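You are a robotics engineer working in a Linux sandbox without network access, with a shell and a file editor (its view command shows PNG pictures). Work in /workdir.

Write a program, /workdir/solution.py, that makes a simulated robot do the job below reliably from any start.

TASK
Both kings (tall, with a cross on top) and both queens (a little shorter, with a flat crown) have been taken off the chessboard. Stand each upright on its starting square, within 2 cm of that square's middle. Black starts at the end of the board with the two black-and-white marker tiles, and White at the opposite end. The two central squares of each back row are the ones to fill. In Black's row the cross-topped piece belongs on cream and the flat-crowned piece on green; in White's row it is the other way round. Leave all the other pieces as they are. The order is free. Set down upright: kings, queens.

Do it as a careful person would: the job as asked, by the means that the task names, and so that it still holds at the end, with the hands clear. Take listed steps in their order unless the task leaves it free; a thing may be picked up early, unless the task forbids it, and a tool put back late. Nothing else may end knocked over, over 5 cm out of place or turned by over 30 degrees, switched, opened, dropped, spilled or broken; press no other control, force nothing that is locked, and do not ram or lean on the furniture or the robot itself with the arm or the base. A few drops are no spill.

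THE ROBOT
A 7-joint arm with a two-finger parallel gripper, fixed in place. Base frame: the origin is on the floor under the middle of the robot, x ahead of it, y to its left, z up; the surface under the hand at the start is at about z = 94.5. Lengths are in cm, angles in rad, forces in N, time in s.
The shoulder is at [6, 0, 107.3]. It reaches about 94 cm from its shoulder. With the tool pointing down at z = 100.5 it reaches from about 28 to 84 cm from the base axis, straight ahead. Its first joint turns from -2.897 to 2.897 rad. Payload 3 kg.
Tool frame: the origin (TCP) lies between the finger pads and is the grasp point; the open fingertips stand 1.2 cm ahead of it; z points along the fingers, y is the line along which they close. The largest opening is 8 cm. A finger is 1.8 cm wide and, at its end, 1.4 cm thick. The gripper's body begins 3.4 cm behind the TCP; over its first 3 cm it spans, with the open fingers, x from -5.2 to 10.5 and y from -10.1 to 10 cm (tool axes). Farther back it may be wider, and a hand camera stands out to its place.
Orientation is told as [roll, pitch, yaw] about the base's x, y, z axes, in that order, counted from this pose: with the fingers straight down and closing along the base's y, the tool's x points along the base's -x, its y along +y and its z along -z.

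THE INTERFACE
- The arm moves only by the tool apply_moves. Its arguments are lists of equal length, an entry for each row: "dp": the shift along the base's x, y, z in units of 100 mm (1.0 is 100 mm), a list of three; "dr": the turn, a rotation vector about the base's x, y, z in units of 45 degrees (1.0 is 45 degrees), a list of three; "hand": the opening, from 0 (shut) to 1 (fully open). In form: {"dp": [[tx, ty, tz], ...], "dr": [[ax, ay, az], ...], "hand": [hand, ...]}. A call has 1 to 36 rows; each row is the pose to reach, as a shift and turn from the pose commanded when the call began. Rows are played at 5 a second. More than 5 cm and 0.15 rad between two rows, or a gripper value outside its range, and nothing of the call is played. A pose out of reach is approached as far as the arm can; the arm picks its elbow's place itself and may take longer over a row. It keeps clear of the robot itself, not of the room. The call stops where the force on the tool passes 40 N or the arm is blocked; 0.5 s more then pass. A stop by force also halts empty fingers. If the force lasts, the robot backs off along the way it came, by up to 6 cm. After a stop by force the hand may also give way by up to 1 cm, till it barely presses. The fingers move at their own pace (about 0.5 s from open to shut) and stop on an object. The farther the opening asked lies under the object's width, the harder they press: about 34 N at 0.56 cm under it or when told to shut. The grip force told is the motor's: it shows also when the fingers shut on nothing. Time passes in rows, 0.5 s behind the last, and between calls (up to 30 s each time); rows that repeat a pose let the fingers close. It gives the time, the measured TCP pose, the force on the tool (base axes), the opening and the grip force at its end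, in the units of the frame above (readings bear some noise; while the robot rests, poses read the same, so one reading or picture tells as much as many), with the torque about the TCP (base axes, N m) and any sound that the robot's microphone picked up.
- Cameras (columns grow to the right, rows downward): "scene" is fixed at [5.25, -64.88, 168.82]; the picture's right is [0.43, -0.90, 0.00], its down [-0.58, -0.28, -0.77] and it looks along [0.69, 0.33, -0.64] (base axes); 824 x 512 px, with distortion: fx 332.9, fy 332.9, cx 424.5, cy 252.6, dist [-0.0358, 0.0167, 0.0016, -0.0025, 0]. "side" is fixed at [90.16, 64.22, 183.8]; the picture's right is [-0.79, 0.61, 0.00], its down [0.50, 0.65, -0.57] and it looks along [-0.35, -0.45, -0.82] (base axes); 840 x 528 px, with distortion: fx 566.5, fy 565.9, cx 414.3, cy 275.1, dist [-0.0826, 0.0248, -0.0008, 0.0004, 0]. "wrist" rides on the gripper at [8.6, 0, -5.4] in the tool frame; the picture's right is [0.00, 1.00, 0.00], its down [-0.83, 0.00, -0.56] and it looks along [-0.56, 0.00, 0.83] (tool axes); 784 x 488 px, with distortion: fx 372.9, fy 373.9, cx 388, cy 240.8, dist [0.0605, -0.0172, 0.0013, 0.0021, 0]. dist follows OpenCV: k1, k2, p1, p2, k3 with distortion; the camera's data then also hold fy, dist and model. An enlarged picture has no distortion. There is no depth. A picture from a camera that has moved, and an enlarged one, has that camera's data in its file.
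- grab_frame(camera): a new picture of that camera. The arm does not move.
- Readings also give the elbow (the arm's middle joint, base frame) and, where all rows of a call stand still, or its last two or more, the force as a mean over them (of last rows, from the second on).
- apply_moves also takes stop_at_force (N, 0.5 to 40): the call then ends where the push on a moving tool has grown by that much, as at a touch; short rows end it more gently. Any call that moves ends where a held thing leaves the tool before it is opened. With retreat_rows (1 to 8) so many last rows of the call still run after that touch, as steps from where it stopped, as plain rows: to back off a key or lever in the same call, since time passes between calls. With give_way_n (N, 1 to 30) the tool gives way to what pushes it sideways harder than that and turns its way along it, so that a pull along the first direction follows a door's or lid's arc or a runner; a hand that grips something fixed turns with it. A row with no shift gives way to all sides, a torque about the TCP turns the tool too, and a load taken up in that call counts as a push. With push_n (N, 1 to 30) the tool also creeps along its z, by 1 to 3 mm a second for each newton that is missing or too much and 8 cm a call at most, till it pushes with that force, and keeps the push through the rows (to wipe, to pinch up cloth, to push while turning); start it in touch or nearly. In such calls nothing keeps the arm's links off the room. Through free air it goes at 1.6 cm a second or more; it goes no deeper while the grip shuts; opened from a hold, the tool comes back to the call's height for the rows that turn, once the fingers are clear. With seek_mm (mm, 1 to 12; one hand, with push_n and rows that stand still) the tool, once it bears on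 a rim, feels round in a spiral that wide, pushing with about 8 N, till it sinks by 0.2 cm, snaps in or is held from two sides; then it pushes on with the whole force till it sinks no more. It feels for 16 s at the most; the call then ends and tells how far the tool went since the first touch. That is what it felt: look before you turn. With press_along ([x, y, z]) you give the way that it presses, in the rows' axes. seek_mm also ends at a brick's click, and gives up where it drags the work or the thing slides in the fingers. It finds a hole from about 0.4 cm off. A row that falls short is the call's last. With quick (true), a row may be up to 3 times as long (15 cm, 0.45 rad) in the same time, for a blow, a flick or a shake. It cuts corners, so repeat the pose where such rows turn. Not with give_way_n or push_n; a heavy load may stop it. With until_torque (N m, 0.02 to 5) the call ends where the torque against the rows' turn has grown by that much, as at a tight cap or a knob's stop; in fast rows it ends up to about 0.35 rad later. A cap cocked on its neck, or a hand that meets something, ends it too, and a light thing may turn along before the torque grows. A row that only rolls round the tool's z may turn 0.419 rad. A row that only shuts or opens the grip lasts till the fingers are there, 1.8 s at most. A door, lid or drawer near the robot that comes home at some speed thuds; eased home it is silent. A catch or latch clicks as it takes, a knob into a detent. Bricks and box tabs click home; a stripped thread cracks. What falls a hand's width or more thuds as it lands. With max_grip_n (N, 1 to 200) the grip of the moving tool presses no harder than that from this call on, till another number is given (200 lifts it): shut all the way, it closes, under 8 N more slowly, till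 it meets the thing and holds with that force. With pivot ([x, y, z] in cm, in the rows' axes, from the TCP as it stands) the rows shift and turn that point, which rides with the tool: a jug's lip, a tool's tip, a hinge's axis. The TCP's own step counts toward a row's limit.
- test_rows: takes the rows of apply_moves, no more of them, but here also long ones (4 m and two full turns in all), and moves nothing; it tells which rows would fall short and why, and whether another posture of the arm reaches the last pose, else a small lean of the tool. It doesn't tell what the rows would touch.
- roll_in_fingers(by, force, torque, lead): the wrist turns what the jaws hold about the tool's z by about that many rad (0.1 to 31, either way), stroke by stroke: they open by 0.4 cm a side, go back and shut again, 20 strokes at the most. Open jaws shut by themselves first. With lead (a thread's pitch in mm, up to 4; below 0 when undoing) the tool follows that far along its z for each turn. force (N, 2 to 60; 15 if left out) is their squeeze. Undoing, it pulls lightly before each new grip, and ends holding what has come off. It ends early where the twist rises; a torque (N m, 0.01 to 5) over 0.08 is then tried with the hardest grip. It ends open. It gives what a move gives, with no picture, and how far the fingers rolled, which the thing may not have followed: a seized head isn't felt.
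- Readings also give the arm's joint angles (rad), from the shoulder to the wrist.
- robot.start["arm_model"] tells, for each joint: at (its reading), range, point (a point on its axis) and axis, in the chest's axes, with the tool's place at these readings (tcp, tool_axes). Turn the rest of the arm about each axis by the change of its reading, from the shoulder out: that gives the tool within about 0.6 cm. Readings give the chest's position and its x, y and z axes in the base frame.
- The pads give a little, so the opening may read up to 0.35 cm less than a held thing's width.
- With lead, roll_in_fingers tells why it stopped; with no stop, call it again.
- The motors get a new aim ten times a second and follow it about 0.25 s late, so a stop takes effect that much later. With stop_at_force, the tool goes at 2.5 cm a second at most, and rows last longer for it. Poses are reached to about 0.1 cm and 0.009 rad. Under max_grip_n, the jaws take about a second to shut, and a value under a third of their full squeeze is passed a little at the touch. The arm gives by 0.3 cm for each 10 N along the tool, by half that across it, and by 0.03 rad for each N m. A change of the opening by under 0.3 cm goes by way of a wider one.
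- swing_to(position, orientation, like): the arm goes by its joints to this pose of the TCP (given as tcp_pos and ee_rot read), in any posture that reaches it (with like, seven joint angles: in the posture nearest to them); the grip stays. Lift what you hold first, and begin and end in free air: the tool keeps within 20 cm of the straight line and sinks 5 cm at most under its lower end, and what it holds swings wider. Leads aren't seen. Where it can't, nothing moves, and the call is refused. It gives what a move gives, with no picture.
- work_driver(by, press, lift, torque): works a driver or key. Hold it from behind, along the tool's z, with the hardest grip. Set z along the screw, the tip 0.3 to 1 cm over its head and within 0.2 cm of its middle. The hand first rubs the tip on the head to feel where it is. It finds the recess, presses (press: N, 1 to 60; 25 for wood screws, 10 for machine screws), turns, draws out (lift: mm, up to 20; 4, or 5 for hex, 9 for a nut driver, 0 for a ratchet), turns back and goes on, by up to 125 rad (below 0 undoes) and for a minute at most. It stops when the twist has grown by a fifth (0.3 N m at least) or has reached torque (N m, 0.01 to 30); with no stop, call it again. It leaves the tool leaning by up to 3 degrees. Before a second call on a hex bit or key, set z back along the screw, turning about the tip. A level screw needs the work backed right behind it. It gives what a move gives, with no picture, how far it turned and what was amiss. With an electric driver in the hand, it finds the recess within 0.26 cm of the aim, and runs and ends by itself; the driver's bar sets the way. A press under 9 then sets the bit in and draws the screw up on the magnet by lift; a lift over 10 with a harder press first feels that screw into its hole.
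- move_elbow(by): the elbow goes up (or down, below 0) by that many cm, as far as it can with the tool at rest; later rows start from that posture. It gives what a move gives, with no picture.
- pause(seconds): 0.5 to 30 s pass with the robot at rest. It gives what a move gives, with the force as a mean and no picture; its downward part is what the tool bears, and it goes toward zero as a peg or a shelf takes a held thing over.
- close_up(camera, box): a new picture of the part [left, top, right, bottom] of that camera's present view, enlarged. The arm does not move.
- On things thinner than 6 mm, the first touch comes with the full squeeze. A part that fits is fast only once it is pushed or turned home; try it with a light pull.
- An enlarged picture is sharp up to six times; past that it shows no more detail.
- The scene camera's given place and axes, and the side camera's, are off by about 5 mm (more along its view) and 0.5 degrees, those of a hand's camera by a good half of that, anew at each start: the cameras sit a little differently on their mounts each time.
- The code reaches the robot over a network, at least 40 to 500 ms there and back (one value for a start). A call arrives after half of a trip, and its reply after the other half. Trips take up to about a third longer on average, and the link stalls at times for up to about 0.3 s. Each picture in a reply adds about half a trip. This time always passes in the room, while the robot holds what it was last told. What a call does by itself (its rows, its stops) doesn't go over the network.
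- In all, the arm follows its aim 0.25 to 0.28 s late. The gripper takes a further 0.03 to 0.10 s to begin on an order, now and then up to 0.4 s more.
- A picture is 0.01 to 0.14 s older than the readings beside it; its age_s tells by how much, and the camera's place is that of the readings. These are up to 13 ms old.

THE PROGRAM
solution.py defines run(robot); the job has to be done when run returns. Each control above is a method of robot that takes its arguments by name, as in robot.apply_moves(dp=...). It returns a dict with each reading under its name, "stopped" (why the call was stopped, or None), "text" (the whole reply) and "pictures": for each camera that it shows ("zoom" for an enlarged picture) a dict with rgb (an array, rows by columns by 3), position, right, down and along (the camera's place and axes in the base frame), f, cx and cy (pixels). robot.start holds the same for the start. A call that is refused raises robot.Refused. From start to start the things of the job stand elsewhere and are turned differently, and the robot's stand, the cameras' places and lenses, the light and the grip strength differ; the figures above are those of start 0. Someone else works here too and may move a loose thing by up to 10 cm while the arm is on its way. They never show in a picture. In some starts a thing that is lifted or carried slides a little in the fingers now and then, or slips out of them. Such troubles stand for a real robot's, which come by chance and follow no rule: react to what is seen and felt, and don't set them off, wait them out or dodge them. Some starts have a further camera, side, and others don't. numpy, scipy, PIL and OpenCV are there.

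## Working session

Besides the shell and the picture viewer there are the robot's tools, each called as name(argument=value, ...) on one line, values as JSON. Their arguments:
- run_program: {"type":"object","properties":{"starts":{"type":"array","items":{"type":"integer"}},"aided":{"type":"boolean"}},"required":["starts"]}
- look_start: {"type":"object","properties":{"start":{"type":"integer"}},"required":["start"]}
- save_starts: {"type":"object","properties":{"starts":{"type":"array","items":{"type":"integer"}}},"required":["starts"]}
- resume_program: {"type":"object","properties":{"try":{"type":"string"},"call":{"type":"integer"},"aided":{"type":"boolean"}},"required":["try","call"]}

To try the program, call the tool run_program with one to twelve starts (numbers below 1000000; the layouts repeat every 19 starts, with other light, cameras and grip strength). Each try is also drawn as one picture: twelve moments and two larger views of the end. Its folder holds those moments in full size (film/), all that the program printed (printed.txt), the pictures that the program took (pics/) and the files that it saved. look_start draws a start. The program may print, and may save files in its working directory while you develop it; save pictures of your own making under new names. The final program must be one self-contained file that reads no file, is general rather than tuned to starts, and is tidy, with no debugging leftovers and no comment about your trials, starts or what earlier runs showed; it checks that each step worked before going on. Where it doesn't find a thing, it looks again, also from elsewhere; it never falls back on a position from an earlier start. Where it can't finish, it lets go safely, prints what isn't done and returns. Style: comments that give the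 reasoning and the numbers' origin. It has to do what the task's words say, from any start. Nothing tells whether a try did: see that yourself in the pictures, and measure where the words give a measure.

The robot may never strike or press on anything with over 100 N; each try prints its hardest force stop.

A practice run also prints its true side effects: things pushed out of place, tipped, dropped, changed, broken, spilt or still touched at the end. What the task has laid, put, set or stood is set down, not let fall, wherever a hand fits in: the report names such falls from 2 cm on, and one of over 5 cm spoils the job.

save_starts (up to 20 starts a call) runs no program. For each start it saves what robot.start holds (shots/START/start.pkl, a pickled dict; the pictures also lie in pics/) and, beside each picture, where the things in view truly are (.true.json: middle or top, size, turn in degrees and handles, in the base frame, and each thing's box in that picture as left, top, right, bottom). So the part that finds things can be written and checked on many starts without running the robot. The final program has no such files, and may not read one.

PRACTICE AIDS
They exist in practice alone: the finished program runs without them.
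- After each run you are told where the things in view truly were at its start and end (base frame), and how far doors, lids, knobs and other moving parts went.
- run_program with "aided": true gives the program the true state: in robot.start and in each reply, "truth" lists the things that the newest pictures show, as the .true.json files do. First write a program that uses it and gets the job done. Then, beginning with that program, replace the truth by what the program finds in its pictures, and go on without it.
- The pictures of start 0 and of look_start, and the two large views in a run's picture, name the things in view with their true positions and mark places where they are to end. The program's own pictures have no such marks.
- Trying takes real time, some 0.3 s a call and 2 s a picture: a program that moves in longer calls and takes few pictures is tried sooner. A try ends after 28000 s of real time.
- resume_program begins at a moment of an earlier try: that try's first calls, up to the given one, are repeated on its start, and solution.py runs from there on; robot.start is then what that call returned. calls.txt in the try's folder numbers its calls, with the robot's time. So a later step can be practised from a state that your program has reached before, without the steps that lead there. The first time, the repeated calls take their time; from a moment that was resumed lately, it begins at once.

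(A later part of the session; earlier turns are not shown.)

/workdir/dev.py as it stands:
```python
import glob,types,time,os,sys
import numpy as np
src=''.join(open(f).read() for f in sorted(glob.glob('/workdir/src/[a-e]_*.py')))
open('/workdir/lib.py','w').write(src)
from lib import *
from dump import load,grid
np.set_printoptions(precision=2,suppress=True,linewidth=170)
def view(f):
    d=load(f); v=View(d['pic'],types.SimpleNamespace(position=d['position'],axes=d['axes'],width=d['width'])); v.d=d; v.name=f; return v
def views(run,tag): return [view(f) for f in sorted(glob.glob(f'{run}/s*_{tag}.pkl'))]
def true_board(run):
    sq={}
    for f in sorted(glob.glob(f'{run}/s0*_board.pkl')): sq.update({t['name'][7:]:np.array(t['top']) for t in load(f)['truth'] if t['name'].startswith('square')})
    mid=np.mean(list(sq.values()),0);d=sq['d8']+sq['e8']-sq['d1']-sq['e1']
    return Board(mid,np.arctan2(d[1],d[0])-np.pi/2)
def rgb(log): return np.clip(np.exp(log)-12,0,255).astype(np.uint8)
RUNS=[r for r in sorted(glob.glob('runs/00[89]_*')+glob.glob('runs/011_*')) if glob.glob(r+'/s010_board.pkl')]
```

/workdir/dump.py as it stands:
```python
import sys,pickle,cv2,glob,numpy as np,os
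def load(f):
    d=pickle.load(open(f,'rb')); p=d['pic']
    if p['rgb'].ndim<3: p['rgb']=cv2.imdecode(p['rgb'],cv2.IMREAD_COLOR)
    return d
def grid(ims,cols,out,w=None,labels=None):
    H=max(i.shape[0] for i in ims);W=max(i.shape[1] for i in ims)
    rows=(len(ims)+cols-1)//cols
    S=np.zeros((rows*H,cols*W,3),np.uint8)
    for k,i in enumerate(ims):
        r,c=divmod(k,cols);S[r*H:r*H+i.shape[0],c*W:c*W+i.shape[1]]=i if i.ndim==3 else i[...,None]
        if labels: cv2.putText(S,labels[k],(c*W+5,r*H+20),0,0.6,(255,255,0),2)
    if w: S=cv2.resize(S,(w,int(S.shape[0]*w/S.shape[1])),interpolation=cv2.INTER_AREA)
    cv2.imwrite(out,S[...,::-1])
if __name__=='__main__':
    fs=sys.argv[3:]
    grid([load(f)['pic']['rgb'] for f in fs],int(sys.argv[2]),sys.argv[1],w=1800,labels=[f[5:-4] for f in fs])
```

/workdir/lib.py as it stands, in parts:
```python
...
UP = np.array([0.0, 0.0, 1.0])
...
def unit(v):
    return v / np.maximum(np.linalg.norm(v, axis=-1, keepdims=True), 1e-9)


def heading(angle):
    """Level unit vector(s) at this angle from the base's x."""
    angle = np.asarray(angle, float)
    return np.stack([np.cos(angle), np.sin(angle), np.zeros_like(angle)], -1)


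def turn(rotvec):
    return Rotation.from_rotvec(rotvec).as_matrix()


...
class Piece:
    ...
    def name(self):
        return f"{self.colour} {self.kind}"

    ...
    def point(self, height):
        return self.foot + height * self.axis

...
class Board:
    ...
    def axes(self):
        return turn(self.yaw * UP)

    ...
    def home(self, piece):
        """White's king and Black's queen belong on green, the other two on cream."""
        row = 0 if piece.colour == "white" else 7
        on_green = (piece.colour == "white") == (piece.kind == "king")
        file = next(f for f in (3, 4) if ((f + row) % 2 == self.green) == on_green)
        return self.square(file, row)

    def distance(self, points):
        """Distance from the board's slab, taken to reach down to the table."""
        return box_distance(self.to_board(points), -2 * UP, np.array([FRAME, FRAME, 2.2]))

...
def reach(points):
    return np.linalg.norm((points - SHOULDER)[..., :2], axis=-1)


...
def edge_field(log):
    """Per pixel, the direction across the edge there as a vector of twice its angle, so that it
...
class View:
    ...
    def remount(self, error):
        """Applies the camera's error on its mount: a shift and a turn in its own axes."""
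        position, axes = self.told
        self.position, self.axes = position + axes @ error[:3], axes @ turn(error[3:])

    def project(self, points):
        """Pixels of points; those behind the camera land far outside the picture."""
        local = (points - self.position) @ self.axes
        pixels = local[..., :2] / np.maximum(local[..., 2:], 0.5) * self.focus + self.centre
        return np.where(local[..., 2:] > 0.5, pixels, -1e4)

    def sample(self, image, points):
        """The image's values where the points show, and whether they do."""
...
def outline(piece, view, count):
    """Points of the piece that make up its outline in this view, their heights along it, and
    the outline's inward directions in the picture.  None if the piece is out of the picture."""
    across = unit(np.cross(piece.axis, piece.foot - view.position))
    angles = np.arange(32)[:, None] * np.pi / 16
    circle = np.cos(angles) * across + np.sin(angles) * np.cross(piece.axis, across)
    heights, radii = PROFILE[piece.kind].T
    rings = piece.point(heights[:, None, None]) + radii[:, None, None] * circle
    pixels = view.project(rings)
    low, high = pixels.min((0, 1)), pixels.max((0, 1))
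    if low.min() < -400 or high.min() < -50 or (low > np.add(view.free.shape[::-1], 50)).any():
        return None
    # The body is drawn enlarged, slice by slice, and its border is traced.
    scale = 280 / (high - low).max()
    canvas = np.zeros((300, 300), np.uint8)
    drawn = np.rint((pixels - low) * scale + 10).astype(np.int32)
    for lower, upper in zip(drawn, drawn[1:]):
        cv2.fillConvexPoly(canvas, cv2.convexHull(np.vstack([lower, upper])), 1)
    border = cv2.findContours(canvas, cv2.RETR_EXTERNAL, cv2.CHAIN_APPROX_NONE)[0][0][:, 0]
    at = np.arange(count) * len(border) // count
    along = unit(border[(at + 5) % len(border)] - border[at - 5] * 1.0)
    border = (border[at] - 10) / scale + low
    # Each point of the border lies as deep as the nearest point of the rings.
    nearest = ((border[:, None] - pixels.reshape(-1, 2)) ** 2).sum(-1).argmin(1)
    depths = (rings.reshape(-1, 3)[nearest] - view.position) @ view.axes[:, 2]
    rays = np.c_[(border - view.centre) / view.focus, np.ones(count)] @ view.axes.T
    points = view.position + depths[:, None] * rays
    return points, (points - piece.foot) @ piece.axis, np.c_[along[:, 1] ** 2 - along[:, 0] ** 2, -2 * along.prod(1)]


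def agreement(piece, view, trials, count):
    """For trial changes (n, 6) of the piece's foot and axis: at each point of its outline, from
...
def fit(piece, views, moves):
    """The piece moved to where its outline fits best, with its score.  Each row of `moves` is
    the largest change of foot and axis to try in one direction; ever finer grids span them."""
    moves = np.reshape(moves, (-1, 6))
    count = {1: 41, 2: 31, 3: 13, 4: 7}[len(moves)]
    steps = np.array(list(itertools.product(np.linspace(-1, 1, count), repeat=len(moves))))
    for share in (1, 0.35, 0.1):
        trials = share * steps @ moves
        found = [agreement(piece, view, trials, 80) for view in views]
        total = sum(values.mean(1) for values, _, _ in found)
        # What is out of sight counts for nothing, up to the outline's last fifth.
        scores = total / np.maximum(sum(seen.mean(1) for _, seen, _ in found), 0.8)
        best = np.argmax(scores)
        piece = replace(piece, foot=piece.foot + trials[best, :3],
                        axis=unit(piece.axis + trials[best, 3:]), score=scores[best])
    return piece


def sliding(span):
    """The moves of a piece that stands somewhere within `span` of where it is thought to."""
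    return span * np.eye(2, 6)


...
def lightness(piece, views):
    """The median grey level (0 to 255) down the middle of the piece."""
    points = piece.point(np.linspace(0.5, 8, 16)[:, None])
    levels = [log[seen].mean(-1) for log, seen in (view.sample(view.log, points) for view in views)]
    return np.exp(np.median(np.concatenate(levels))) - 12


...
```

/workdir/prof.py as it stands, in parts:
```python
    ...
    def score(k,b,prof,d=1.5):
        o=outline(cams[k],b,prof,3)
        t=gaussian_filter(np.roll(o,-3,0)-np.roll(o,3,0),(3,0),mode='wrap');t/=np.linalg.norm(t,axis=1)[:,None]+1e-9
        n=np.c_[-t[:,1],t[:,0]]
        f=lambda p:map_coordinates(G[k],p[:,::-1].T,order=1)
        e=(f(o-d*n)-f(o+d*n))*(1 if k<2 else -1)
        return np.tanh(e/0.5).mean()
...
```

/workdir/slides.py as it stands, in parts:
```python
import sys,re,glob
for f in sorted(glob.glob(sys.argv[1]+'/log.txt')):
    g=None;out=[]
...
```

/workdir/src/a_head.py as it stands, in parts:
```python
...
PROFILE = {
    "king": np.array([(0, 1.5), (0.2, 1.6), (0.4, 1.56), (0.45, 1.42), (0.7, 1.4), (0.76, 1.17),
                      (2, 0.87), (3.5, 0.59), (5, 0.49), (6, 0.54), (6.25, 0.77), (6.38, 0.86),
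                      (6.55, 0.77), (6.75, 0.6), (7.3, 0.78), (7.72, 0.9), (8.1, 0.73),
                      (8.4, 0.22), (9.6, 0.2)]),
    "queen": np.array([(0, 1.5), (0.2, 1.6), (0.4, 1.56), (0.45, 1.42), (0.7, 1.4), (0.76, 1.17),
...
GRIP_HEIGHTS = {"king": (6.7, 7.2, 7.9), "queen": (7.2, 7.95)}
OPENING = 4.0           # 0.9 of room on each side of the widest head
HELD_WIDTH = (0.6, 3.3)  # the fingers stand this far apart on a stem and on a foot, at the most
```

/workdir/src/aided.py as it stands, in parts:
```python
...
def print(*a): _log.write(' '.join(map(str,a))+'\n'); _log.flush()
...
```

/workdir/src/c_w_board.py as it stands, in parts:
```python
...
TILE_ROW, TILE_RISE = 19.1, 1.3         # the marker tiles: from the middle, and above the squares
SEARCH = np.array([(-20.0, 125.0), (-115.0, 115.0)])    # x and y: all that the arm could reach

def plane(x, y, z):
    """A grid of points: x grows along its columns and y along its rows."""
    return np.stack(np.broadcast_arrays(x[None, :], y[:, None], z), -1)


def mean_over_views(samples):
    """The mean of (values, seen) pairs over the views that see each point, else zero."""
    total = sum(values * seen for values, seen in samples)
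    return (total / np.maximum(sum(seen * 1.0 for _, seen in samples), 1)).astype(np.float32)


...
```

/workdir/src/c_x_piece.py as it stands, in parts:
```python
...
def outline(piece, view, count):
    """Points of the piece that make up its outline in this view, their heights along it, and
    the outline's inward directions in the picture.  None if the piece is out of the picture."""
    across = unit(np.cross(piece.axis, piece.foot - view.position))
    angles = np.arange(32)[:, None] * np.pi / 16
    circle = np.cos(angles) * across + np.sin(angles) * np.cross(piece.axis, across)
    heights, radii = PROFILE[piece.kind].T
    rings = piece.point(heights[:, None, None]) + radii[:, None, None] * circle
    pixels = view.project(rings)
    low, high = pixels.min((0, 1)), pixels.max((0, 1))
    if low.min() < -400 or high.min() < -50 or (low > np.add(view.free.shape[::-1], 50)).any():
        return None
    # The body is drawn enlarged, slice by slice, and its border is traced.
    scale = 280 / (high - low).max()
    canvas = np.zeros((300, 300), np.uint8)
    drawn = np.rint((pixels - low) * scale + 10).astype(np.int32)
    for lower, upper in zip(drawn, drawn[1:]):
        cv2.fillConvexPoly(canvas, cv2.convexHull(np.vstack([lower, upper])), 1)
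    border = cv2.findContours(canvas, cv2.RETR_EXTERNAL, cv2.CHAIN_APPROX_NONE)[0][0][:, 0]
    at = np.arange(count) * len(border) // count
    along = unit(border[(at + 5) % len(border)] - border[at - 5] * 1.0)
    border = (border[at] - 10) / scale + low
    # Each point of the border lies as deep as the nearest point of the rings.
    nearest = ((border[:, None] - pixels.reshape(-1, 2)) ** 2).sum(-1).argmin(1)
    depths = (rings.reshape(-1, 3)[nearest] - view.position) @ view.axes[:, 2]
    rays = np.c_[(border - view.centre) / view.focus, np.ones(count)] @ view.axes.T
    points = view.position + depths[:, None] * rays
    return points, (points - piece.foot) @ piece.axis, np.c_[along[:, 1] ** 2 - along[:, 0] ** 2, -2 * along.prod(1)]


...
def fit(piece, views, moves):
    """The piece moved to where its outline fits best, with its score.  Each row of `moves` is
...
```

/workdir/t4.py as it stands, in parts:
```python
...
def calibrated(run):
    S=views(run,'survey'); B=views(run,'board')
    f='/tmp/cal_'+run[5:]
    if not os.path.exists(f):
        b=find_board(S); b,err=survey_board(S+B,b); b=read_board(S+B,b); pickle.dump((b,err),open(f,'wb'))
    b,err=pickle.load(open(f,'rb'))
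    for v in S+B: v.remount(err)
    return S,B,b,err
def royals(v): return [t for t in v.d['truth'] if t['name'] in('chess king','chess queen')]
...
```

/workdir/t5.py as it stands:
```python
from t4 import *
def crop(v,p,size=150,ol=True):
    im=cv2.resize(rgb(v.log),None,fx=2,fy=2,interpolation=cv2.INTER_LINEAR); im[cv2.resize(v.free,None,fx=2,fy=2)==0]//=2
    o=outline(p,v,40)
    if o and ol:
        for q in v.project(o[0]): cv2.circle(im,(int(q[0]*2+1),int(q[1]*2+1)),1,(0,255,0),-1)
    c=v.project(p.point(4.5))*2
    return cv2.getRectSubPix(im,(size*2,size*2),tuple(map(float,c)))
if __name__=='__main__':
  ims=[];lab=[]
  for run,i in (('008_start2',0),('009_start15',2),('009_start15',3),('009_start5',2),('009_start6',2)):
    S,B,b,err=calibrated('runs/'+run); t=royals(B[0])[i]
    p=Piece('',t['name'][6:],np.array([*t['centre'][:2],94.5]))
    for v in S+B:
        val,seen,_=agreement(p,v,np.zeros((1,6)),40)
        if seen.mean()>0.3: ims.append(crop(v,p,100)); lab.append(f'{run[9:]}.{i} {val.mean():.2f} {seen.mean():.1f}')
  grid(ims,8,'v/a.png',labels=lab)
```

```bash
cd /workdir && cat >> src/c_x_piece.py <<'EOF'


def fit_held(piece, view, arm):
    """A held piece may have slid along itself and swung about the pads."""
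    lever = (arm.position - piece.foot) @ piece.axis
    sideways, forward = arm.axes[:, 1], unit(np.cross(arm.axes[:, 1], piece.axis))
    swings = [np.r_[-lever * way, way] * angle for way, angle in ((forward, 0.2), (sideways, 0.1))]
    return fit(piece, [view], [np.r_[1.5 * piece.axis, 0, 0, 0], *swings])
EOF
cat > t7.py <<'EOF'
from t4 import *
from t5 import crop
import re
rows=[];ims=[];lab=[]
for run in RUNS:
    S,B,b,err=calibrated(run)
    log=open(run+('/log.txt' if os.path.exists(run+'/log.txt') else '/printed.txt')).read()
    hs=[float(x) for x in re.findall(r' h ([\d.]+) lean',log)]
    k=-1
    for f in sorted(glob.glob(run+'/s*.pkl')):
        tag=f.split('_')[-1][:-4]
        if tag=='near': k+=1
        if tag not in('held','hover','low'): continue
        v=view(f); v.remount(err); arm=types.SimpleNamespace(position=v.d['position'],axes=v.d['axes'])
        t=min(royals(v),key=lambda t:np.linalg.norm(np.array(t['centre'])-arm.position)); kind=t['name'][6:]
        p0=Piece('',kind,arm.position-hs[k]*UP)
        p=fit_held(p0,v,arm); half={'king':4.85,'queen':4.3}[kind]
        e=p.point(half)-t['centre']; d0=p0.point(half)-t['centre']; tilt=np.degrees(np.arccos(p.axis[2]))
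        rows.append((tag,royals(v).index(t)//2,np.linalg.norm(e[:2]),abs(e[2]),abs(tilt-t['tilt']),p.score))
        if np.abs(e).max()>0.5 or np.abs(d0).max()>0.6 or abs(tilt-t['tilt'])>4: print(f[5:],'err',e,'nominal err',d0,'tilt',round(tilt),t['tilt'],round(p.score,2)); ims.append(crop(v,p,170)); lab.append(f[9:-4])
for tag in('held','hover','low'):
  for c in (0,1):
    A=np.array([r[2:] for r in rows if r[:2]==(tag,c)]); q=lambda a,p=[50,90,100]:np.percentile(a,p)
    print(tag,c,len(A),'xy',q(A[:,0]),'z',q(A[:,1]),'tilt',q(A[:,2]),'score',q(A[:,3],[0,10,50]))
grid(ims[:15],5,'v/a.png',labels=lab)
EOF
python3 t7.py
```

```text
008_start2/s015_low.pkl err [-0.25  0.3   0.14] nominal err [-0.01  0.04  0.14] tilt 6 0 0.37
008_start2/s021_low.pkl err [-0.34  0.19  1.24] nominal err [-0.01  0.05 -0.02] tilt 9 0 0.14
008_start7/s013_held.pkl err [ 0.02 -0.02  0.01] nominal err [-0.02 -0.01  1.27] tilt 1 0 0.7
008_start7/s014_hover.pkl err [-0.03  0.    0.14] nominal err [ 0.07 -0.01  1.28] tilt 2 0 0.69
008_start7/s015_low.pkl err [0.46 0.09 0.06] nominal err [0.12 0.02 1.27] tilt 5 0 0.28
008_start7/s032_low.pkl err [ 0.35 -0.04 -0.3 ] nominal err [ 0.08 -0.01 -0.03] tilt 7 0 0.2
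008_start7/s037_hover.pkl err [ 0.14  0.07 -0.71] nominal err [-0.09  0.03  0.06] tilt 6 0 0.46
008_start7/s038_low.pkl err [ 0.34 -0.02 -0.3 ] nominal err [-0.1   0.03 -0.03] tilt 10 0 0.22
009_start1/s014_hover.pkl err [-0.27  0.11  0.46] nominal err [0.   0.07 0.01] tilt 4 0 0.61
009_start1/s015_low.pkl err [ 0.98  0.04 -0.83] nominal err [0.05 0.06 0.02] tilt 14 0 0.33
009_start1/s026_hover.pkl err [-0.29  0.08 -1.1 ] nominal err [-0.06  0.05 -0.02] tilt 4 0 0.61
009_start1/s038_hover.pkl err [ 0.19  0.03 -0.59] nominal err [ 0.09 -0.02 -0.  ] tilt 3 0 0.49
009_start1/s039_low.pkl err [ 0.39  0.02 -0.94] nominal err [ 0.01  0.05 -0.07] tilt 9 0 0.3
009_start10/s026_hover.pkl err [-0.01 -0.01 -0.53] nominal err [ 0.07 -0.02 -0.04] tilt 2 0 0.54
009_start10/s027_low.pkl err [-0.11 -0.   -0.87] nominal err [ 0.04 -0.02 -0.02] tilt 4 0 0.43
009_start11/s027_low.pkl err [-0.26 -0.13 -1.35] nominal err [-0.03 -0.03 -0.03] tilt 4 0 0.39
009_start12/s026_hover.pkl err [-0.11 -0.06 -0.55] nominal err [ 0.09 -0.04  0.02] tilt 3 0 0.61
009_start12/s038_hover.pkl err [ 0.18 -0.   -0.57] nominal err [ 0.13 -0.02 -0.09] tilt 1 0 0.5
009_start12/s039_low.pkl err [ 0.23 -0.1  -0.69] nominal err [ 0.09 -0.01 -0.02] tilt 4 0 0.27
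009_start13/s025_held.pkl err [-0.6   0.25  0.13] nominal err [ 0.1   0.01 -0.02] tilt 13 0 0.24
009_start15/s014_hover.pkl err [ 0.14 -0.16 -0.66] nominal err [ 0.03 -0.08 -0.08] tilt 3 0 0.51
009_start15/s015_low.pkl err [ 0.55 -0.24 -1.72] nominal err [ 0.11 -0.03 -0.01] tilt 11 0 0.35
009_start15/s021_low.pkl err [ 0.29 -0.22 -1.22] nominal err [ 0.   -0.06 -0.  ] tilt 5 1 0.51
009_start15/s037_held.pkl err [ 0.02  0.06 -0.54] nominal err [-0.03 -0.05  0.03] tilt 3 0 0.36
009_start15/s039_low.pkl err [ 0.18 -0.27  1.29] nominal err [ 0.02 -0.07 -0.08] tilt 6 0 0.23
009_start3/s025_held.pkl err [ 0.15  0.17 -0.83] nominal err [ 0.    0.   -0.03] tilt 4 0 0.59
009_start3/s033_low.pkl err [-0.11  0.   -0.03] nominal err [0.07 0.05 0.05] tilt 4 0 0.24
009_start4/s020_hover.pkl err [ 0.06 -0.08  0.05] nominal err [ 0.14 -0.06  1.9 ] tilt 2 2 0.55
009_start6/s019_held.pkl err [ 0.01  0.05 -0.7 ] nominal err [ 0.08  0.   -0.01] tilt 2 0 0.45
009_start6/s033_low.pkl err [-0.41 -0.   -1.86] nominal err [-0.05 -0.07 -0.11] tilt 6 0 0.39
009_start9/s013_held.pkl err [0.   0.02 0.14] nominal err [-0.09  0.11  0.97] tilt 2 2 0.73
009_start9/s014_hover.pkl err [-0.1   0.04  0.11] nominal err [0.06 0.41 0.8 ] tilt 6 6 0.66
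009_start9/s015_low.pkl err [0.04 0.05 0.13] nominal err [0.12 0.4  0.85] tilt 6 6 0.51
009_start9/s020_hover.pkl err [-0.11 -0.02 -0.72] nominal err [ 0.05 -0.03 -0.02] tilt 2 0 0.64
009_start9/s021_low.pkl err [-0.12 -0.02 -0.72] nominal err [ 0.07  0.02 -0.03] tilt 3 0 0.62
009_start9/s037_hover.pkl err [ 0.07  0.02 -0.55] nominal err [-0.03 -0.01 -0.1 ] tilt 2 0 0.47
009_start9/s038_low.pkl err [ 0.32  0.09 -0.03] nominal err [-0.03 -0.03 -0.01] tilt 9 0 0.23
011_start10/s021_low.pkl err [-0.33 -0.12  1.61] nominal err [-0.04  0.    0.05] tilt 9 0 0.23
011_start10/s025_held.pkl err [ 0.14 -0.07 -0.64] nominal err [-0.06 -0.04  0.06] tilt 4 0 0.51
011_start10/s026_hover.pkl err [-0.26  0.01 -1.03] nominal err [-0.02 -0.01  0.01] tilt 5 0 0.56
011_start10/s027_low.pkl err [-0.18  0.01 -1.04] nominal err [ 0.06 -0.01 -0.03] tilt 5 0 0.54
011_start10/s032_hover.pkl err [ 0.11 -0.01 -0.52] nominal err [0.   0.01 0.26] tilt 3 0 0.45
011_start4/s032_hover.pkl err [-0.1   0.06 -1.05] nominal err [-0.01  0.   -0.08] tilt 3 1 0.42
011_start4/s033_low.pkl err [-0.13  0.07 -1.12] nominal err [-0.02  0.02 -0.05] tilt 4 1 0.32
011_start4/s038_hover.pkl err [ 0.01  0.02 -0.7 ] nominal err [-0.04  0.02 -0.12] tilt 1 1 0.3
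011_start4/s039_low.pkl err [-0.04  0.15 -1.59] nominal err [-0.1   0.07 -0.14] tilt 2 1 0.28
011_start4/s043_held.pkl err [ 0.17 -0.02 -0.69] nominal err [ 0.05  0.05 -0.02] tilt 3 0 0.56
011_start4/s044_hover.pkl err [-0.08  0.18 -0.96] nominal err [ 0.03 -0.03  0.05] tilt 5 0 0.52
011_start4/s045_low.pkl err [-0.18  0.28 -1.19] nominal err [-0.02  0.08 -0.02] tilt 5 0 0.37
011_start9/s020_hover.pkl err [-0.14  0.02 -0.85] nominal err [ 0.04  0.02 -0.09] tilt 3 0 0.54
011_start9/s021_low.pkl err [-0.2  -0.03 -1.05] nominal err [ 0.01 -0.03 -0.08] tilt 4 0 0.54
011_start9/s038_hover.pkl err [ 0.15 -0.03 -0.85] nominal err [0.07 0.01 0.02] tilt 3 2 0.41
011_start9/s039_low.pkl err [-0.25  0.03  1.1 ] nominal err [ 0.1   0.09 -0.03] tilt 11 2 0.25
held 0 36 xy [0.08 0.15 0.65] z [0.15 0.55 0.83] tilt [ 0.73  2.75 13.14] score [0.19 0.28 0.5 ]
held 1 30 xy [0.06 0.13 0.19] z [0.12 0.25 0.54] tilt [1.07 1.74 2.87] score [0.36 0.43 0.53]
hover 0 34 xy [0.08 0.2  0.3 ] z [0.4  0.93 1.1 ] tilt [1.28 3.59 5.57] score [0.2  0.32 0.51]
hover 1 28 xy [0.07 0.14 0.3 ] z [0.1  0.23 0.46] tilt [1.1  2.48 4.33] score [0.27 0.29 0.44]
low 0 33 xy [0.12 0.36 0.6 ] z [0.3  1.33 1.86] tilt [ 2.79  8.62 11.25] score [0.2  0.23 0.39]
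low 1 28 xy [0.08 0.39 0.98] z [0.15 0.95 1.61] tilt [ 1.3   6.86 13.92] score [0.14 0.17 0.35]
```

```bash
cd /workdir && cat > t8.py <<'EOF'
from t4 import *
ims=[]
for run,fs in (('009_start13',['s025_held']),('009_start3',['s025_held','s013_held']),('011_start4',['s043_held','s032_hover']),('009_start9',['s020_hover']),('009_start1',['s026_hover','s020_hover'])):
    S,B,b,err=calibrated('runs/'+run)
    for f in fs:
        v=view(f'runs/{run}/{f}.pkl'); v.remount(err)
        t=min(royals(v),key=lambda t:np.linalg.norm(np.array(t['centre'])-v.d['position'])); kind=t['name'][6:]
        p=Piece('',kind,np.array(t['centre'])-{'king':4.85,'queen':4.3}[kind]*UP)
        im=cv2.resize(np.clip((v.log-3.2)*110,0,255).astype(np.uint8),None,fx=2,fy=2); im[cv2.resize(v.free,None,fx=2,fy=2)==0]//=2
        val,seen,_=agreement(p,v,np.zeros((1,6)),80)
        for q,a in zip(v.project(outline(p,v,80)[0]),val[0]): cv2.circle(im,(int(q[0]*2+1),int(q[1]*2+1)),2,(0,255,0) if a>0.4 else (255,0,0),-1)
        ims.append(im[280:940,570:990])
grid(ims,4,'v/a.png')
EOF
python3 t8.py
```

```text
(no output)
```

View /workdir/v/a.png

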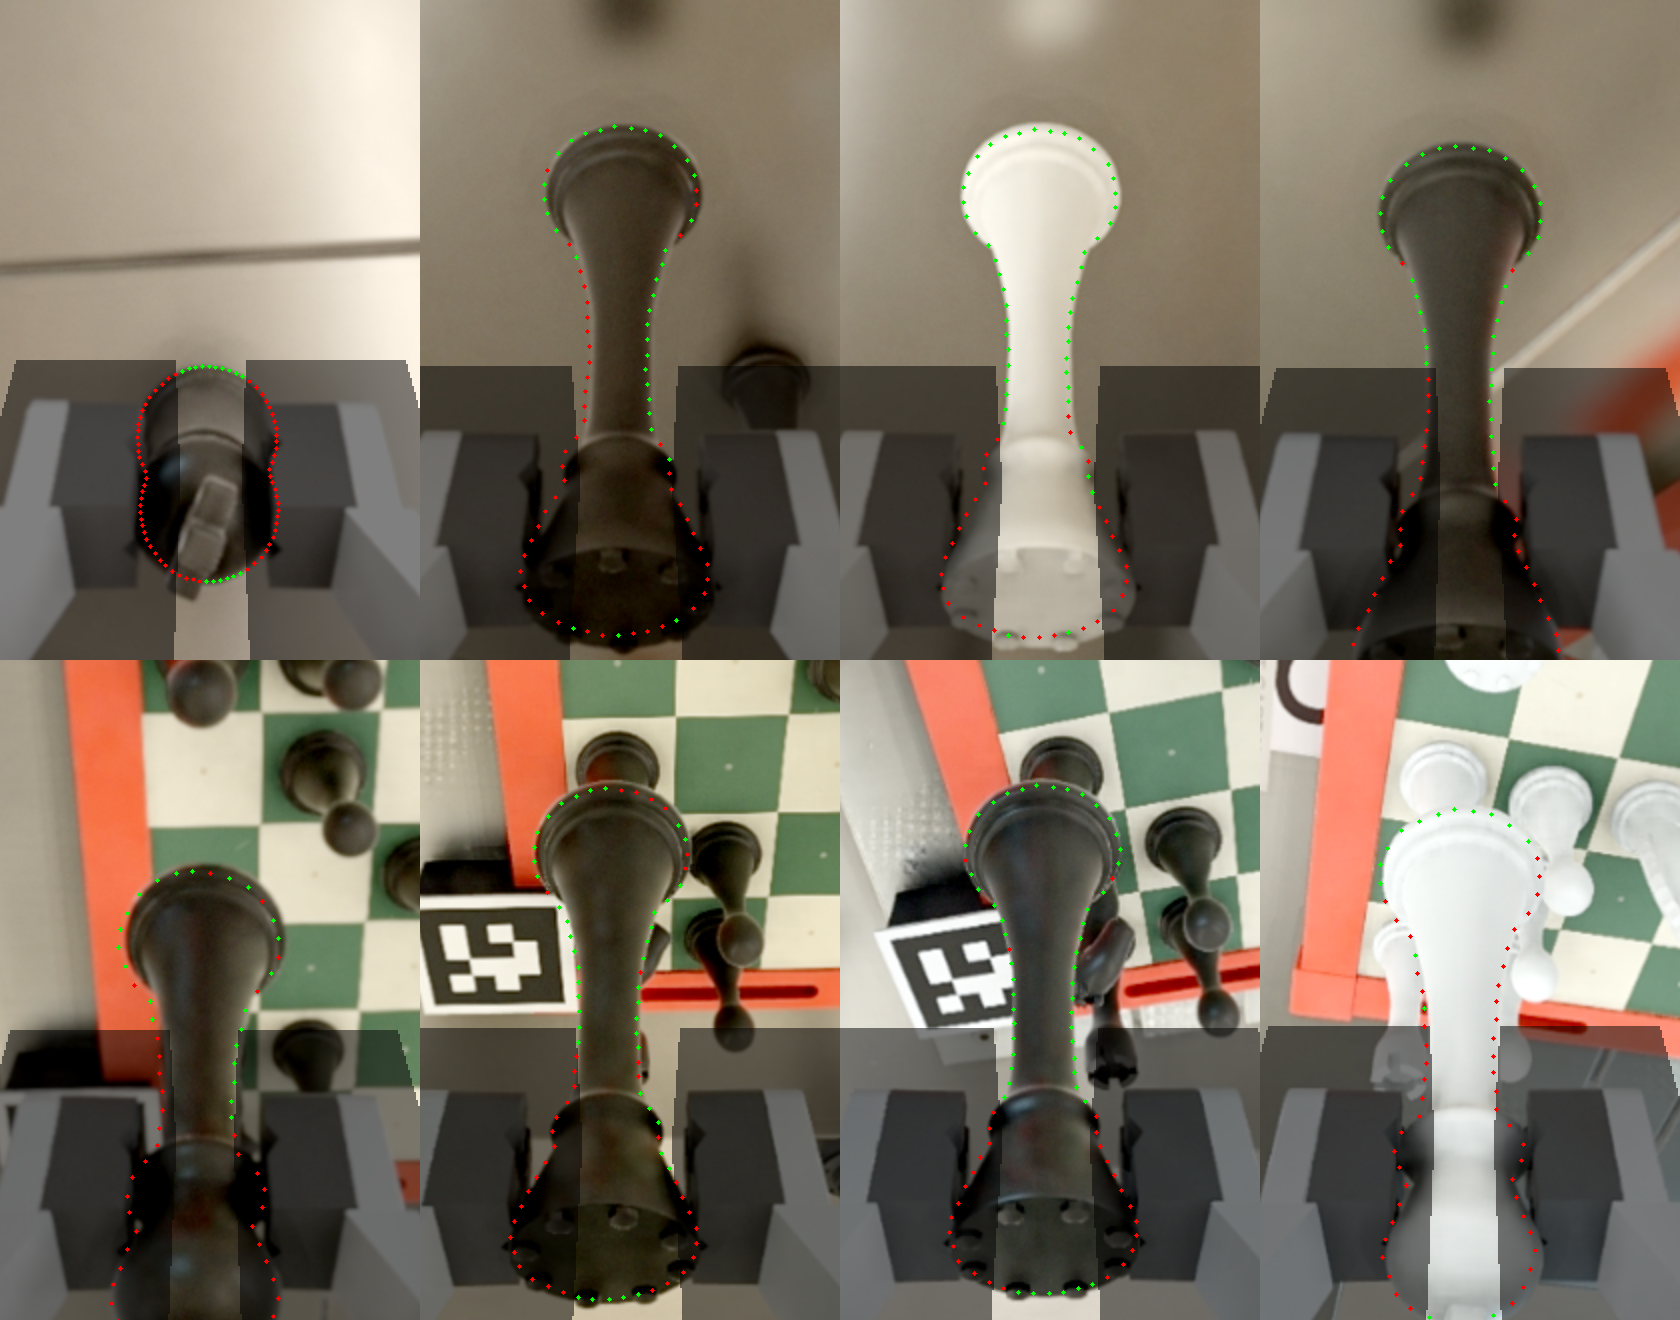

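```bash
cd /workdir && cat > t9.py <<'EOF'
from t4 import *
names=[('black','king'),('black','queen'),('white','king'),('white','queen')]
null=[];pos=[]
for run in RUNS:
    S,B,b,err=calibrated(run)
    for tag in ('board','placed','final'):
      for v in views(run,tag):
        v.remount(err); R=royals(v)
        if len(R)<4: continue
        for (c,k),t in zip(names,R):
            p=Piece(c,k); p.foot=b.home(p)
            if agreement(p,v,np.zeros((1,6)),40)[1].mean()<0.85: continue
            there=np.linalg.norm(np.array(t['centre'][:2])-p.foot[:2])<1
            q=fit(p,[v],sliding(2.0))
            (pos if there else null).append((q.score,np.linalg.norm(q.foot-p.foot),tag,v.name,c,k,lightness(q,[v])))
print('null',len(null),np.percentile([n[0] for n in null],[50,90,99,100]))
print('pos',len(pos),np.percentile([n[0] for n in pos],[0,5,10,50]),np.percentile([n[1] for n in pos],[50,90,100]))
for n in sorted(null)[-4:]+sorted(pos)[:6]: print(np.round(n[:2],2),*n[3:])
EOF
python3 t9.py
```

```text
null 192 [0.22 0.34 0.48 0.57]
pos 110 [0.4  0.47 0.49 0.64] [0.13 0.24 0.38]
[0.47 0.93] runs/009_start4/s016_placed.pkl white king 180.57626
[0.48 3.99] runs/009_start5/s010_board.pkl black king 41.381546
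[0.51 3.95] runs/009_start4/s010_board.pkl black king 28.832386
[0.57 3.9 ] runs/011_start4/s034_placed.pkl black queen 21.688904
[0.4  0.18] runs/009_start13/s035_final.pkl white king 184.10661
[0.45 0.18] runs/011_start10/s022_placed.pkl white king 150.32564
[0.45 0.13] runs/008_start2/s022_placed.pkl white king 166.05232
[0.45 0.01] runs/008_start2/s034_final.pkl white king 155.61453
[0.46 0.24] runs/009_start13/s035_final.pkl white queen 168.24506
[0.47 0.28] runs/009_start9/s016_placed.pkl white queen 135.7459
```

```bash
cd /workdir && cat > src/c_x_piece.py <<'EOF'


# ---------------------------------------------------------------------------------------------
# Finding pieces by their outlines
# ---------------------------------------------------------------------------------------------
def doubled(tangents):
    """Directions across an outline with these tangents, in the form of `edge_field`."""
    x, y = unit(tangents).T
    return np.c_[y ** 2 - x ** 2, -2 * x * y]


def outline(piece, view, count):
    """Points of the piece that make up its outline in this view, their heights along it, and
    the directions across the outline.  None if the piece is out of the picture."""
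    across = unit(np.cross(piece.axis, piece.foot - view.position))
    angles = np.arange(32)[:, None] * np.pi / 16
    circle = np.cos(angles) * across + np.sin(angles) * np.cross(piece.axis, across)
    heights, radii = PROFILE[piece.kind].T
    rings = piece.point(heights[:, None, None]) + radii[:, None, None] * circle
    pixels = view.project(rings)
    low, high = pixels.min((0, 1)), pixels.max((0, 1))
    if low.min() < -400 or high.min() < -50 or (low > np.add(view.free.shape[::-1], 50)).any():
        return None
    # The body is drawn enlarged, slice by slice, and its border is traced.
    scale = 280 / (high - low).max()
    canvas = np.zeros((300, 300), np.uint8)
    drawn = np.rint((pixels - low) * scale + 10).astype(np.int32)
    for lower, upper in zip(drawn, drawn[1:]):
        cv2.fillConvexPoly(canvas, cv2.convexHull(np.vstack([lower, upper])), 1)
    border = cv2.findContours(canvas, cv2.RETR_EXTERNAL, cv2.CHAIN_APPROX_NONE)[0][0][:, 0]
    at = np.arange(count) * len(border) // count
    tangents = border[(at + 5) % len(border)] - border[at - 5]
    border = (border[at] - 10) / scale + low
    # Each point of the border lies as deep as the nearest point of the rings.
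    nearest = ((border[:, None] - pixels.reshape(-1, 2)) ** 2).sum(-1).argmin(1)
    depths = (rings.reshape(-1, 3)[nearest] - view.position) @ view.axes[:, 2]
    rays = np.c_[(border - view.centre) / view.focus, np.ones(count)] @ view.axes.T
    points = view.position + depths[:, None] * rays
    return points, (points - piece.foot) @ piece.axis, doubled(tangents)


def agreement(piece, view, trials, count):
    """For trial changes (n, 6) of the piece's foot and axis: how well the picture's edges run
    along its outline (1 all round, about 0 by chance), and the share of it that is in sight."""
    found = outline(piece, view, count)
    if found is None:
        return np.zeros((2, len(trials)))
    points, heights, across = found
    edges, seen = view.sample(view.edges, points + trials[:, None, :3]
                              + heights[:, None] * trials[:, None, 3:])
    return np.array([((edges * across).sum(-1) * seen).mean(1), seen.mean(1)])


def fit(piece, views, moves, stiffness=0.0):
    """The piece moved to where its outline fits best, with its score.  Each row of `moves` is
    the largest change of foot and axis to try in one direction; ever finer grids span them.
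    Each cm that the foot moves has to gain `stiffness` in score."""
    count = 31 if len(moves) == 2 else 15
    steps = np.array(list(itertools.product(np.linspace(-1, 1, count), repeat=len(moves))))
    first = piece.foot
    for share in (1, 0.25, 0.08):
        trials = share * steps @ moves
        total, seen = sum(agreement(piece, view, trials, 80) for view in views)
        scores = total / np.maximum(seen, 0.8)      # a fifth of it may be out of sight
        moved = np.linalg.norm(piece.foot + trials[:, :3] - first, axis=1)
        best = np.argmax(scores - stiffness * moved)
        piece = replace(piece, foot=piece.foot + trials[best, :3],
                        axis=unit(piece.axis + trials[best, 3:]), score=scores[best])
    return piece


def fit_resting(piece, views, span):
    """A piece at rest may be up to `span` from where it is thought to be; a lying one may also
    be turned about its middle."""
    moves = span * np.eye(2, 6)
    if not piece.standing:
        aside = 0.12 * np.cross(UP, piece.axis)
        moves = np.vstack([moves, np.r_[-4.3 * aside, aside]])
    return fit(piece, views, moves)


def fit_held(piece, view, arm):
    """A held piece may have slid along itself and swung about the pads.  One view tells these
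    apart only roughly, so it takes clear edges to move the piece."""
    lever = (arm.position - piece.foot) @ piece.axis
    sideways, forward = arm.axes[:, 1], unit(np.cross(arm.axes[:, 1], piece.axis))
    swings = [np.r_[-lever * way, way] * angle for way, angle in ((forward, 0.15), (sideways, 0.1))]
    return fit(piece, [view], np.array([np.r_[1.7 * piece.axis, 0, 0, 0], *swings]), 0.12)


def lightness(piece, views):
    """The median grey level (0 to 255) down the middle of the piece."""
    points = piece.point(np.linspace(0.5, 8, 16)[:, None])
    levels = [log[seen].mean(-1) for log, seen in (view.sample(view.log, points) for view in views)]
    return np.exp(np.median(np.concatenate(levels))) - 12


def identify(guess, views):
    """The king or queen that best explains the views near a guess, and by how much it beats
    the other kind.  Black pieces read under 50 in any light, white ones over 90."""
    worse, piece = sorted((fit_resting(replace(guess, kind=kind), views, 1.2) for kind in PROFILE),
                          key=lambda option: option.score)
    if piece.score > 0:
        piece.colour = "white" if lightness(piece, views) > 66 else "black"
    return piece, piece.score - worse.score


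def peaks(scores, points, board):
    """Up to eight best spots of a map that lie beside the board, in reach and 3 cm apart."""
    scores = scores * (board.distance(points) > 1) * (reach(points) < FARTHEST)
    for _ in range(8):
        at = np.unravel_index(scores.argmax(), scores.shape)
        if scores[at] > 0.3:        # clutter gets this far, so each spot is looked at closely
            yield at
        scores[np.linalg.norm(points - points[at], axis=-1) < 3] = 0


def scan_standing(views, board):
    """Guesses at pieces that stand on the table: each kind's outline is tried every 0.3 cm."""
    step, cell = 0.3, 27        # the outline is drawn anew every 27 steps
    feet = plane(*(np.arange(*span, step) for span in SEARCH), board.table_z)
    best = np.zeros(feet.shape[:2])
    for kind in PROFILE:
        total, weight = np.zeros((2,) + feet.shape[:2])
        for view in views:
            maps = np.zeros((2,) + feet.shape[:2], np.float32)
            for r, c in itertools.product(*(range(0, n, cell) for n in feet.shape[:2])):
                part = feet[r:r + cell, c:c + cell]
                middle = part.mean((0, 1))
                # Beyond 75 cm a stem is under 5 pixels wide.
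                if reach(middle) < FARTHEST + 5 and np.linalg.norm(middle - view.position) < 75:
                    shifts = (part - middle).reshape(-1, 3)
                    found = agreement(Piece("", kind, middle), view, np.c_[shifts, 0 * shifts], 40)
                    maps[:, r:r + cell, c:c + cell] = found.reshape(2, *part.shape[:2])
            usable = maps[1] > 0.6
            total += cv2.dilate(maps[0], np.ones((3, 3))) * usable      # a view may be a step off
            weight += maps[1] * usable
        best = np.maximum(best, total / (weight + 0.3))     # several views count more than one
    return [Piece("", "king", feet[at], score=best[at]) for at in peaks(best, feet, board)]


def scan_lying(views, board):
    """Guesses at pieces that lie on the table: their side outline is tried every 5 degrees on a
    top view at the height of their axis."""
    step, half = 0.15, 34
    points = plane(*(np.arange(*span, step) for span in SEARCH), board.table_z + 1.25)
    samples = []
    for view in views:
        log, seen = view.sample(view.log, points)
        # Only within 50 degrees of straight down does a lying piece keep its outline.
        steep = unit(view.position - points)[..., 2] > 0.64
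        samples.append((edge_field(log), (seen & steep)[..., None]))
    edges = mean_over_views(samples)
    heights = np.linspace(0.1, 8.3, 42)
    radii = np.mean([np.interp(heights, *profile.T) for profile in PROFILE.values()], 0)
    end = np.linspace(-1.4, 1.4, 15)
    sides = [np.c_[heights, radii], np.c_[heights, -radii], np.c_[0 * end, end]]
    shape = np.vstack(sides) - (4.3, 0)
    tangents = np.vstack([np.gradient(side, axis=0) for side in sides])
    best, angles = np.zeros((2,) + points.shape[:2])
    for angle in np.radians(np.arange(0, 360, 5)):
        spin = turn(angle * UP)[:2, :2]
        pattern = np.zeros((2 * half + 1, 2 * half + 1, 2), np.float32)
        columns, rows = np.rint(shape @ spin.T / step).astype(int).T + half
        pattern[rows, columns] = doubled(tangents @ spin.T) / len(shape)
        scores = sum(cv2.filter2D(edges[..., k], -1, pattern[..., k]) for k in (0, 1))
        angles[scores > best] = angle
        best = np.maximum(best, scores)
    guesses = []
    for at in peaks(best, points, board):
        axis = np.cos(LYING_DIP) * heading(angles[at]) - np.sin(LYING_DIP) * UP
        guesses.append(Piece("", "king", points[at] - 4.3 * axis, axis, best[at]))
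    return guesses
EOF
python3 - <<'EOF'
s=open('/workdir/src/a_head.py').read()
s=s.replace("OPENING = 4.0 ","LYING_DIP = 0.08        # a lying piece rests on foot and head, so its axis slopes down\nOPENING = 4.0 ")
open('/workdir/src/a_head.py','w').write(s)
s=open('/workdir/src/c_w_board.py').read()
s=s.replace("SEARCH = np.array([(-20.0, 125.0), (-115.0, 115.0)])    # x and y: all that the arm could reach","FARTHEST = 100                          # from the shoulder: nothing farther can be taken\nSEARCH = [(-20.0, 115.0), (-105.0, 105.0)]      # the spans of x and y that are searched")
open('/workdir/src/c_w_board.py','w').write(s)
EOF
cat > t10.py <<'EOF'
from t4 import *
for run in ('008_start7','008_start2','009_start9','009_start10'):
    run='runs/'+run; S,B,b,err=calibrated(run)
    V=views(run,'setback')+views(run,'setback2')
    for v in V: v.remount(err)
    V=[v for v in V if any(t['tilt']>45 for t in royals(v))]
    for vs in [[v] for v in V]+[S+B]:
        t0=time.time(); G=scan_lying(vs,b); T=[t for t in royals(vs[0]) if t['tilt']>45]
        print(vs[0].name[5:],[(t['name'],t['centre']) for t in T],round(time.time()-t0,1))
        for g in G[:3]:
            p,m=identify(g,vs); print('    ',g.point(4.3),round(g.score,2),'->',p.name,p.point({'king':4.85,'queen':4.3}[p.kind]),round(p.score,2),round(m,2))
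EOF
python3 t10.py
```

```text
008_start7/s020_setback.pkl [('chess king', [35.9, 5.7, 95.7])] 7.9
     [36.4   5.55 95.59] 0.94 -> white king [35.93  5.87 95.55] 0.9 0.13
     [48.1  18.   95.59] 0.52 -> black king [47.93 18.95 95.55] 0.47 0.04
     [25.15 14.25 95.59] 0.46 -> white queen [24.92 14.21 95.59] 0.36 0.04
008_start7/s021_setback2.pkl [('chess king', [35.9, 5.7, 95.7])] 8.0
     [36.4   5.4  95.59] 0.93 -> white king [36.    5.82 95.55] 0.91 0.13
     [50.2  18.9  95.59] 0.67 -> white king [48.69 18.7  95.55] 0.5 0.03
     [38.95 17.7  95.59] 0.54 -> black king [39.84 18.78 95.55] 0.45 0.08
008_start7/s000_survey.pkl [] 9.7
     [ 2.95 55.2  95.59] 0.67 -> black queen [ 2.82 54.74 95.59] 0.42 0.05
     [ 9.85 58.5  95.59] 0.66 -> black queen [10.49 58.   95.59] 0.52 0.02
     [ 7.   67.2  95.59] 0.63 -> white queen [ 6.86 67.21 95.59] 0.58 0.07
008_start2/s033_setback2.pkl [('chess king', [77.7, 1.1, 95.7])] 6.6
     [78.1   1.2  95.45] 0.61 -> black queen [78.07  1.03 95.45] 0.66 0.08
     [102.85   1.35  95.45] 0.53 -> black queen [102.95   1.    95.45] 0.45 0.03
     [81.4   5.55 95.45] 0.5 -> white king [80.94  5.54 95.41] 0.44 0.03
008_start2/s000_survey.pkl [] 10.3
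     [ 2.95 51.6  95.45] 0.65 -> black queen [ 2.84 50.89 95.45] 0.41 0.05
     [10.15 55.2  95.45] 0.64 -> black queen [10.72 54.76 95.45] 0.5 0.03
     [ 7.   63.75 95.45] 0.62 -> white king [ 6.61 63.71 95.41] 0.53 0.03
009_start9/s026_setback.pkl [('chess king', [52.1, -2.0, 95.7])] 7.8
     [52.6  -1.35 95.63] 0.76 -> white queen [52.38 -1.61 95.63] 0.85 0.02
     [51.1   9.3  95.63] 0.58 -> black king [50.6   9.09 95.58] 0.42 0.01
     [59.65  7.5  95.63] 0.56 -> white king [60.19  7.42 95.58] 0.42 0.01
009_start9/s027_setback2.pkl [('chess king', [52.1, -2.0, 95.7])] 8.8
     [52.6  -1.35 95.63] 0.85 -> white king [52.06 -2.07 95.58] 0.95 0.07
     [59.35  7.5  95.63] 0.59 -> white king [60.05  7.44 95.58] 0.47 0.02
     [50.95  9.45 95.63] 0.51 -> black king [50.18  9.59 95.58] 0.4 0.03
009_start9/s000_survey.pkl [] 12.4
     [ 2.8  51.15 95.63] 0.65 -> black queen [ 2.85 50.41 95.63] 0.42 0.03
     [10.3  54.6  95.63] 0.65 -> black king [11.62 53.65 95.58] 0.49 0.02
     [ 6.7  63.3  95.63] 0.63 -> white king [ 7.18 63.73 95.58] 0.57 0.04
009_start10/s036_setback.pkl [('chess queen', [86.2, -1.9, 95.9])] 9.3
     [74.5  16.05 95.57] 0.71 -> black king [75.16 15.78 95.53] 0.56 0.05
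     [86.5  -2.25 95.57] 0.65 -> black queen [86.59 -1.94 95.58] 0.59 0.13
     [83.95 16.8  95.57] 0.57 -> white king [82.54 15.87 95.53] 0.42 0.01
009_start10/s037_setback2.pkl [('chess queen', [86.2, -1.9, 95.9])] 8.5
     [75.1  15.6  95.57] 0.7 -> black king [75.9  15.8  95.53] 0.5 0.04
     [86.5  -2.25 95.57] 0.63 -> black queen [86.36 -1.87 95.58] 0.66 0.08
     [60.4   7.5  95.57] 0.57 -> white king [60.77  7.49 95.53] 0.48 0.01
009_start10/s000_survey.pkl [] 10.9
     [ 2.8  51.3  95.57] 0.65 -> black queen [ 2.71 50.47 95.58] 0.4 0.03
     [10.   54.75 95.57] 0.63 -> black queen [10.71 54.6  95.57] 0.5 0.05
     [ 6.7  63.45 95.57] 0.62 -> white king [ 6.57 63.5  95.53] 0.53 0.01
```

```bash
cd /workdir && python3 - <<'EOF'
import pickle,numpy as np
from dump import grid
ims=[]
for n in (4,15,0):
    s=pickle.load(open(f'shots/{n}/start.pkl','rb'))
    for c in ('side','scene'): ims.append(s['pictures'][c]['rgb'])
grid(ims,2,'v/a.png')
for n in range(19):
    s=pickle.load(open(f'shots/{n}/start.pkl','rb')); print(n,np.round(s['pictures']['scene']['position']),np.round(s['pictures']['side']['position']),np.round(s['tcp_pos']),s['joint angles'][1],end=' ; ' if n%2==0 else '\n')
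EOF
```

```text
0 [  5. -65. 169.] [ 90.  64. 184.] [ 28.  31. 129.] -0.518 ; 1 [  5. -65. 169.] [ 95.  81. 171.] [ 41.  12. 123.] -0.579
2 [  5. -50. 153.] [105.  50. 188.] [ 31.  23. 120.] -0.696 ; 3 [  5.  50. 153.] [ 54. 102. 196.] [ 49. -19. 129.] -0.25
4 [ 22. -65. 153.] [110.  21. 158.] [ 42.   2. 119.] -0.641 ; 5 [ 40. -65. 169.] [130. -16. 158.] [ 51. -15. 122.] -0.258
6 [  5.  65. 169.] [ 96.  63. 171.] [ 47. -23. 129.] -0.267 ; 7 [  5. -65. 169.] [ 72.  85. 176.] [ 36.  26. 122.] -0.517
8 [  5. -65. 153.] [ 13. -83. 171.] [ 39.   3. 123.] -0.702 ; 9 [  5. -50. 169.] [ 87.  59. 184.] [ 50.  23. 129.] -0.173
10 [  5. -65. 169.] [ 38.  62. 179.] [ 51. -14. 124.] -0.267 ; 11 [ 22.  65. 169.] [117.  39. 175.] [ 43.   5. 125.] -0.571
12 [ 22.  65. 153.] [119.  64. 164.] [ 39. -19. 124.] -0.548 ; 13 [  5.  65. 153.] [ 86. -31. 178.] [ 45.  -1. 125.] -0.522
14 [ 40.  65. 169.] [ 70.  70. 180.] [ 26.  30. 126.] -0.6 ; 15 [ 22. -65. 153.] [ -5. -46. 169.] [ 53.  18. 122.] -0.183
16 [ 40.  65. 153.] [ 87.  64. 172.] [ 41. -23. 120.] -0.45 ; 17 [ 22. -50. 169.] [ 94.  79. 158.] [ 48.  14. 128.] -0.346
18 [ 22. -50. 153.] [106.  86. 158.] [ 42.  35. 122.] -0.178 ; 
```

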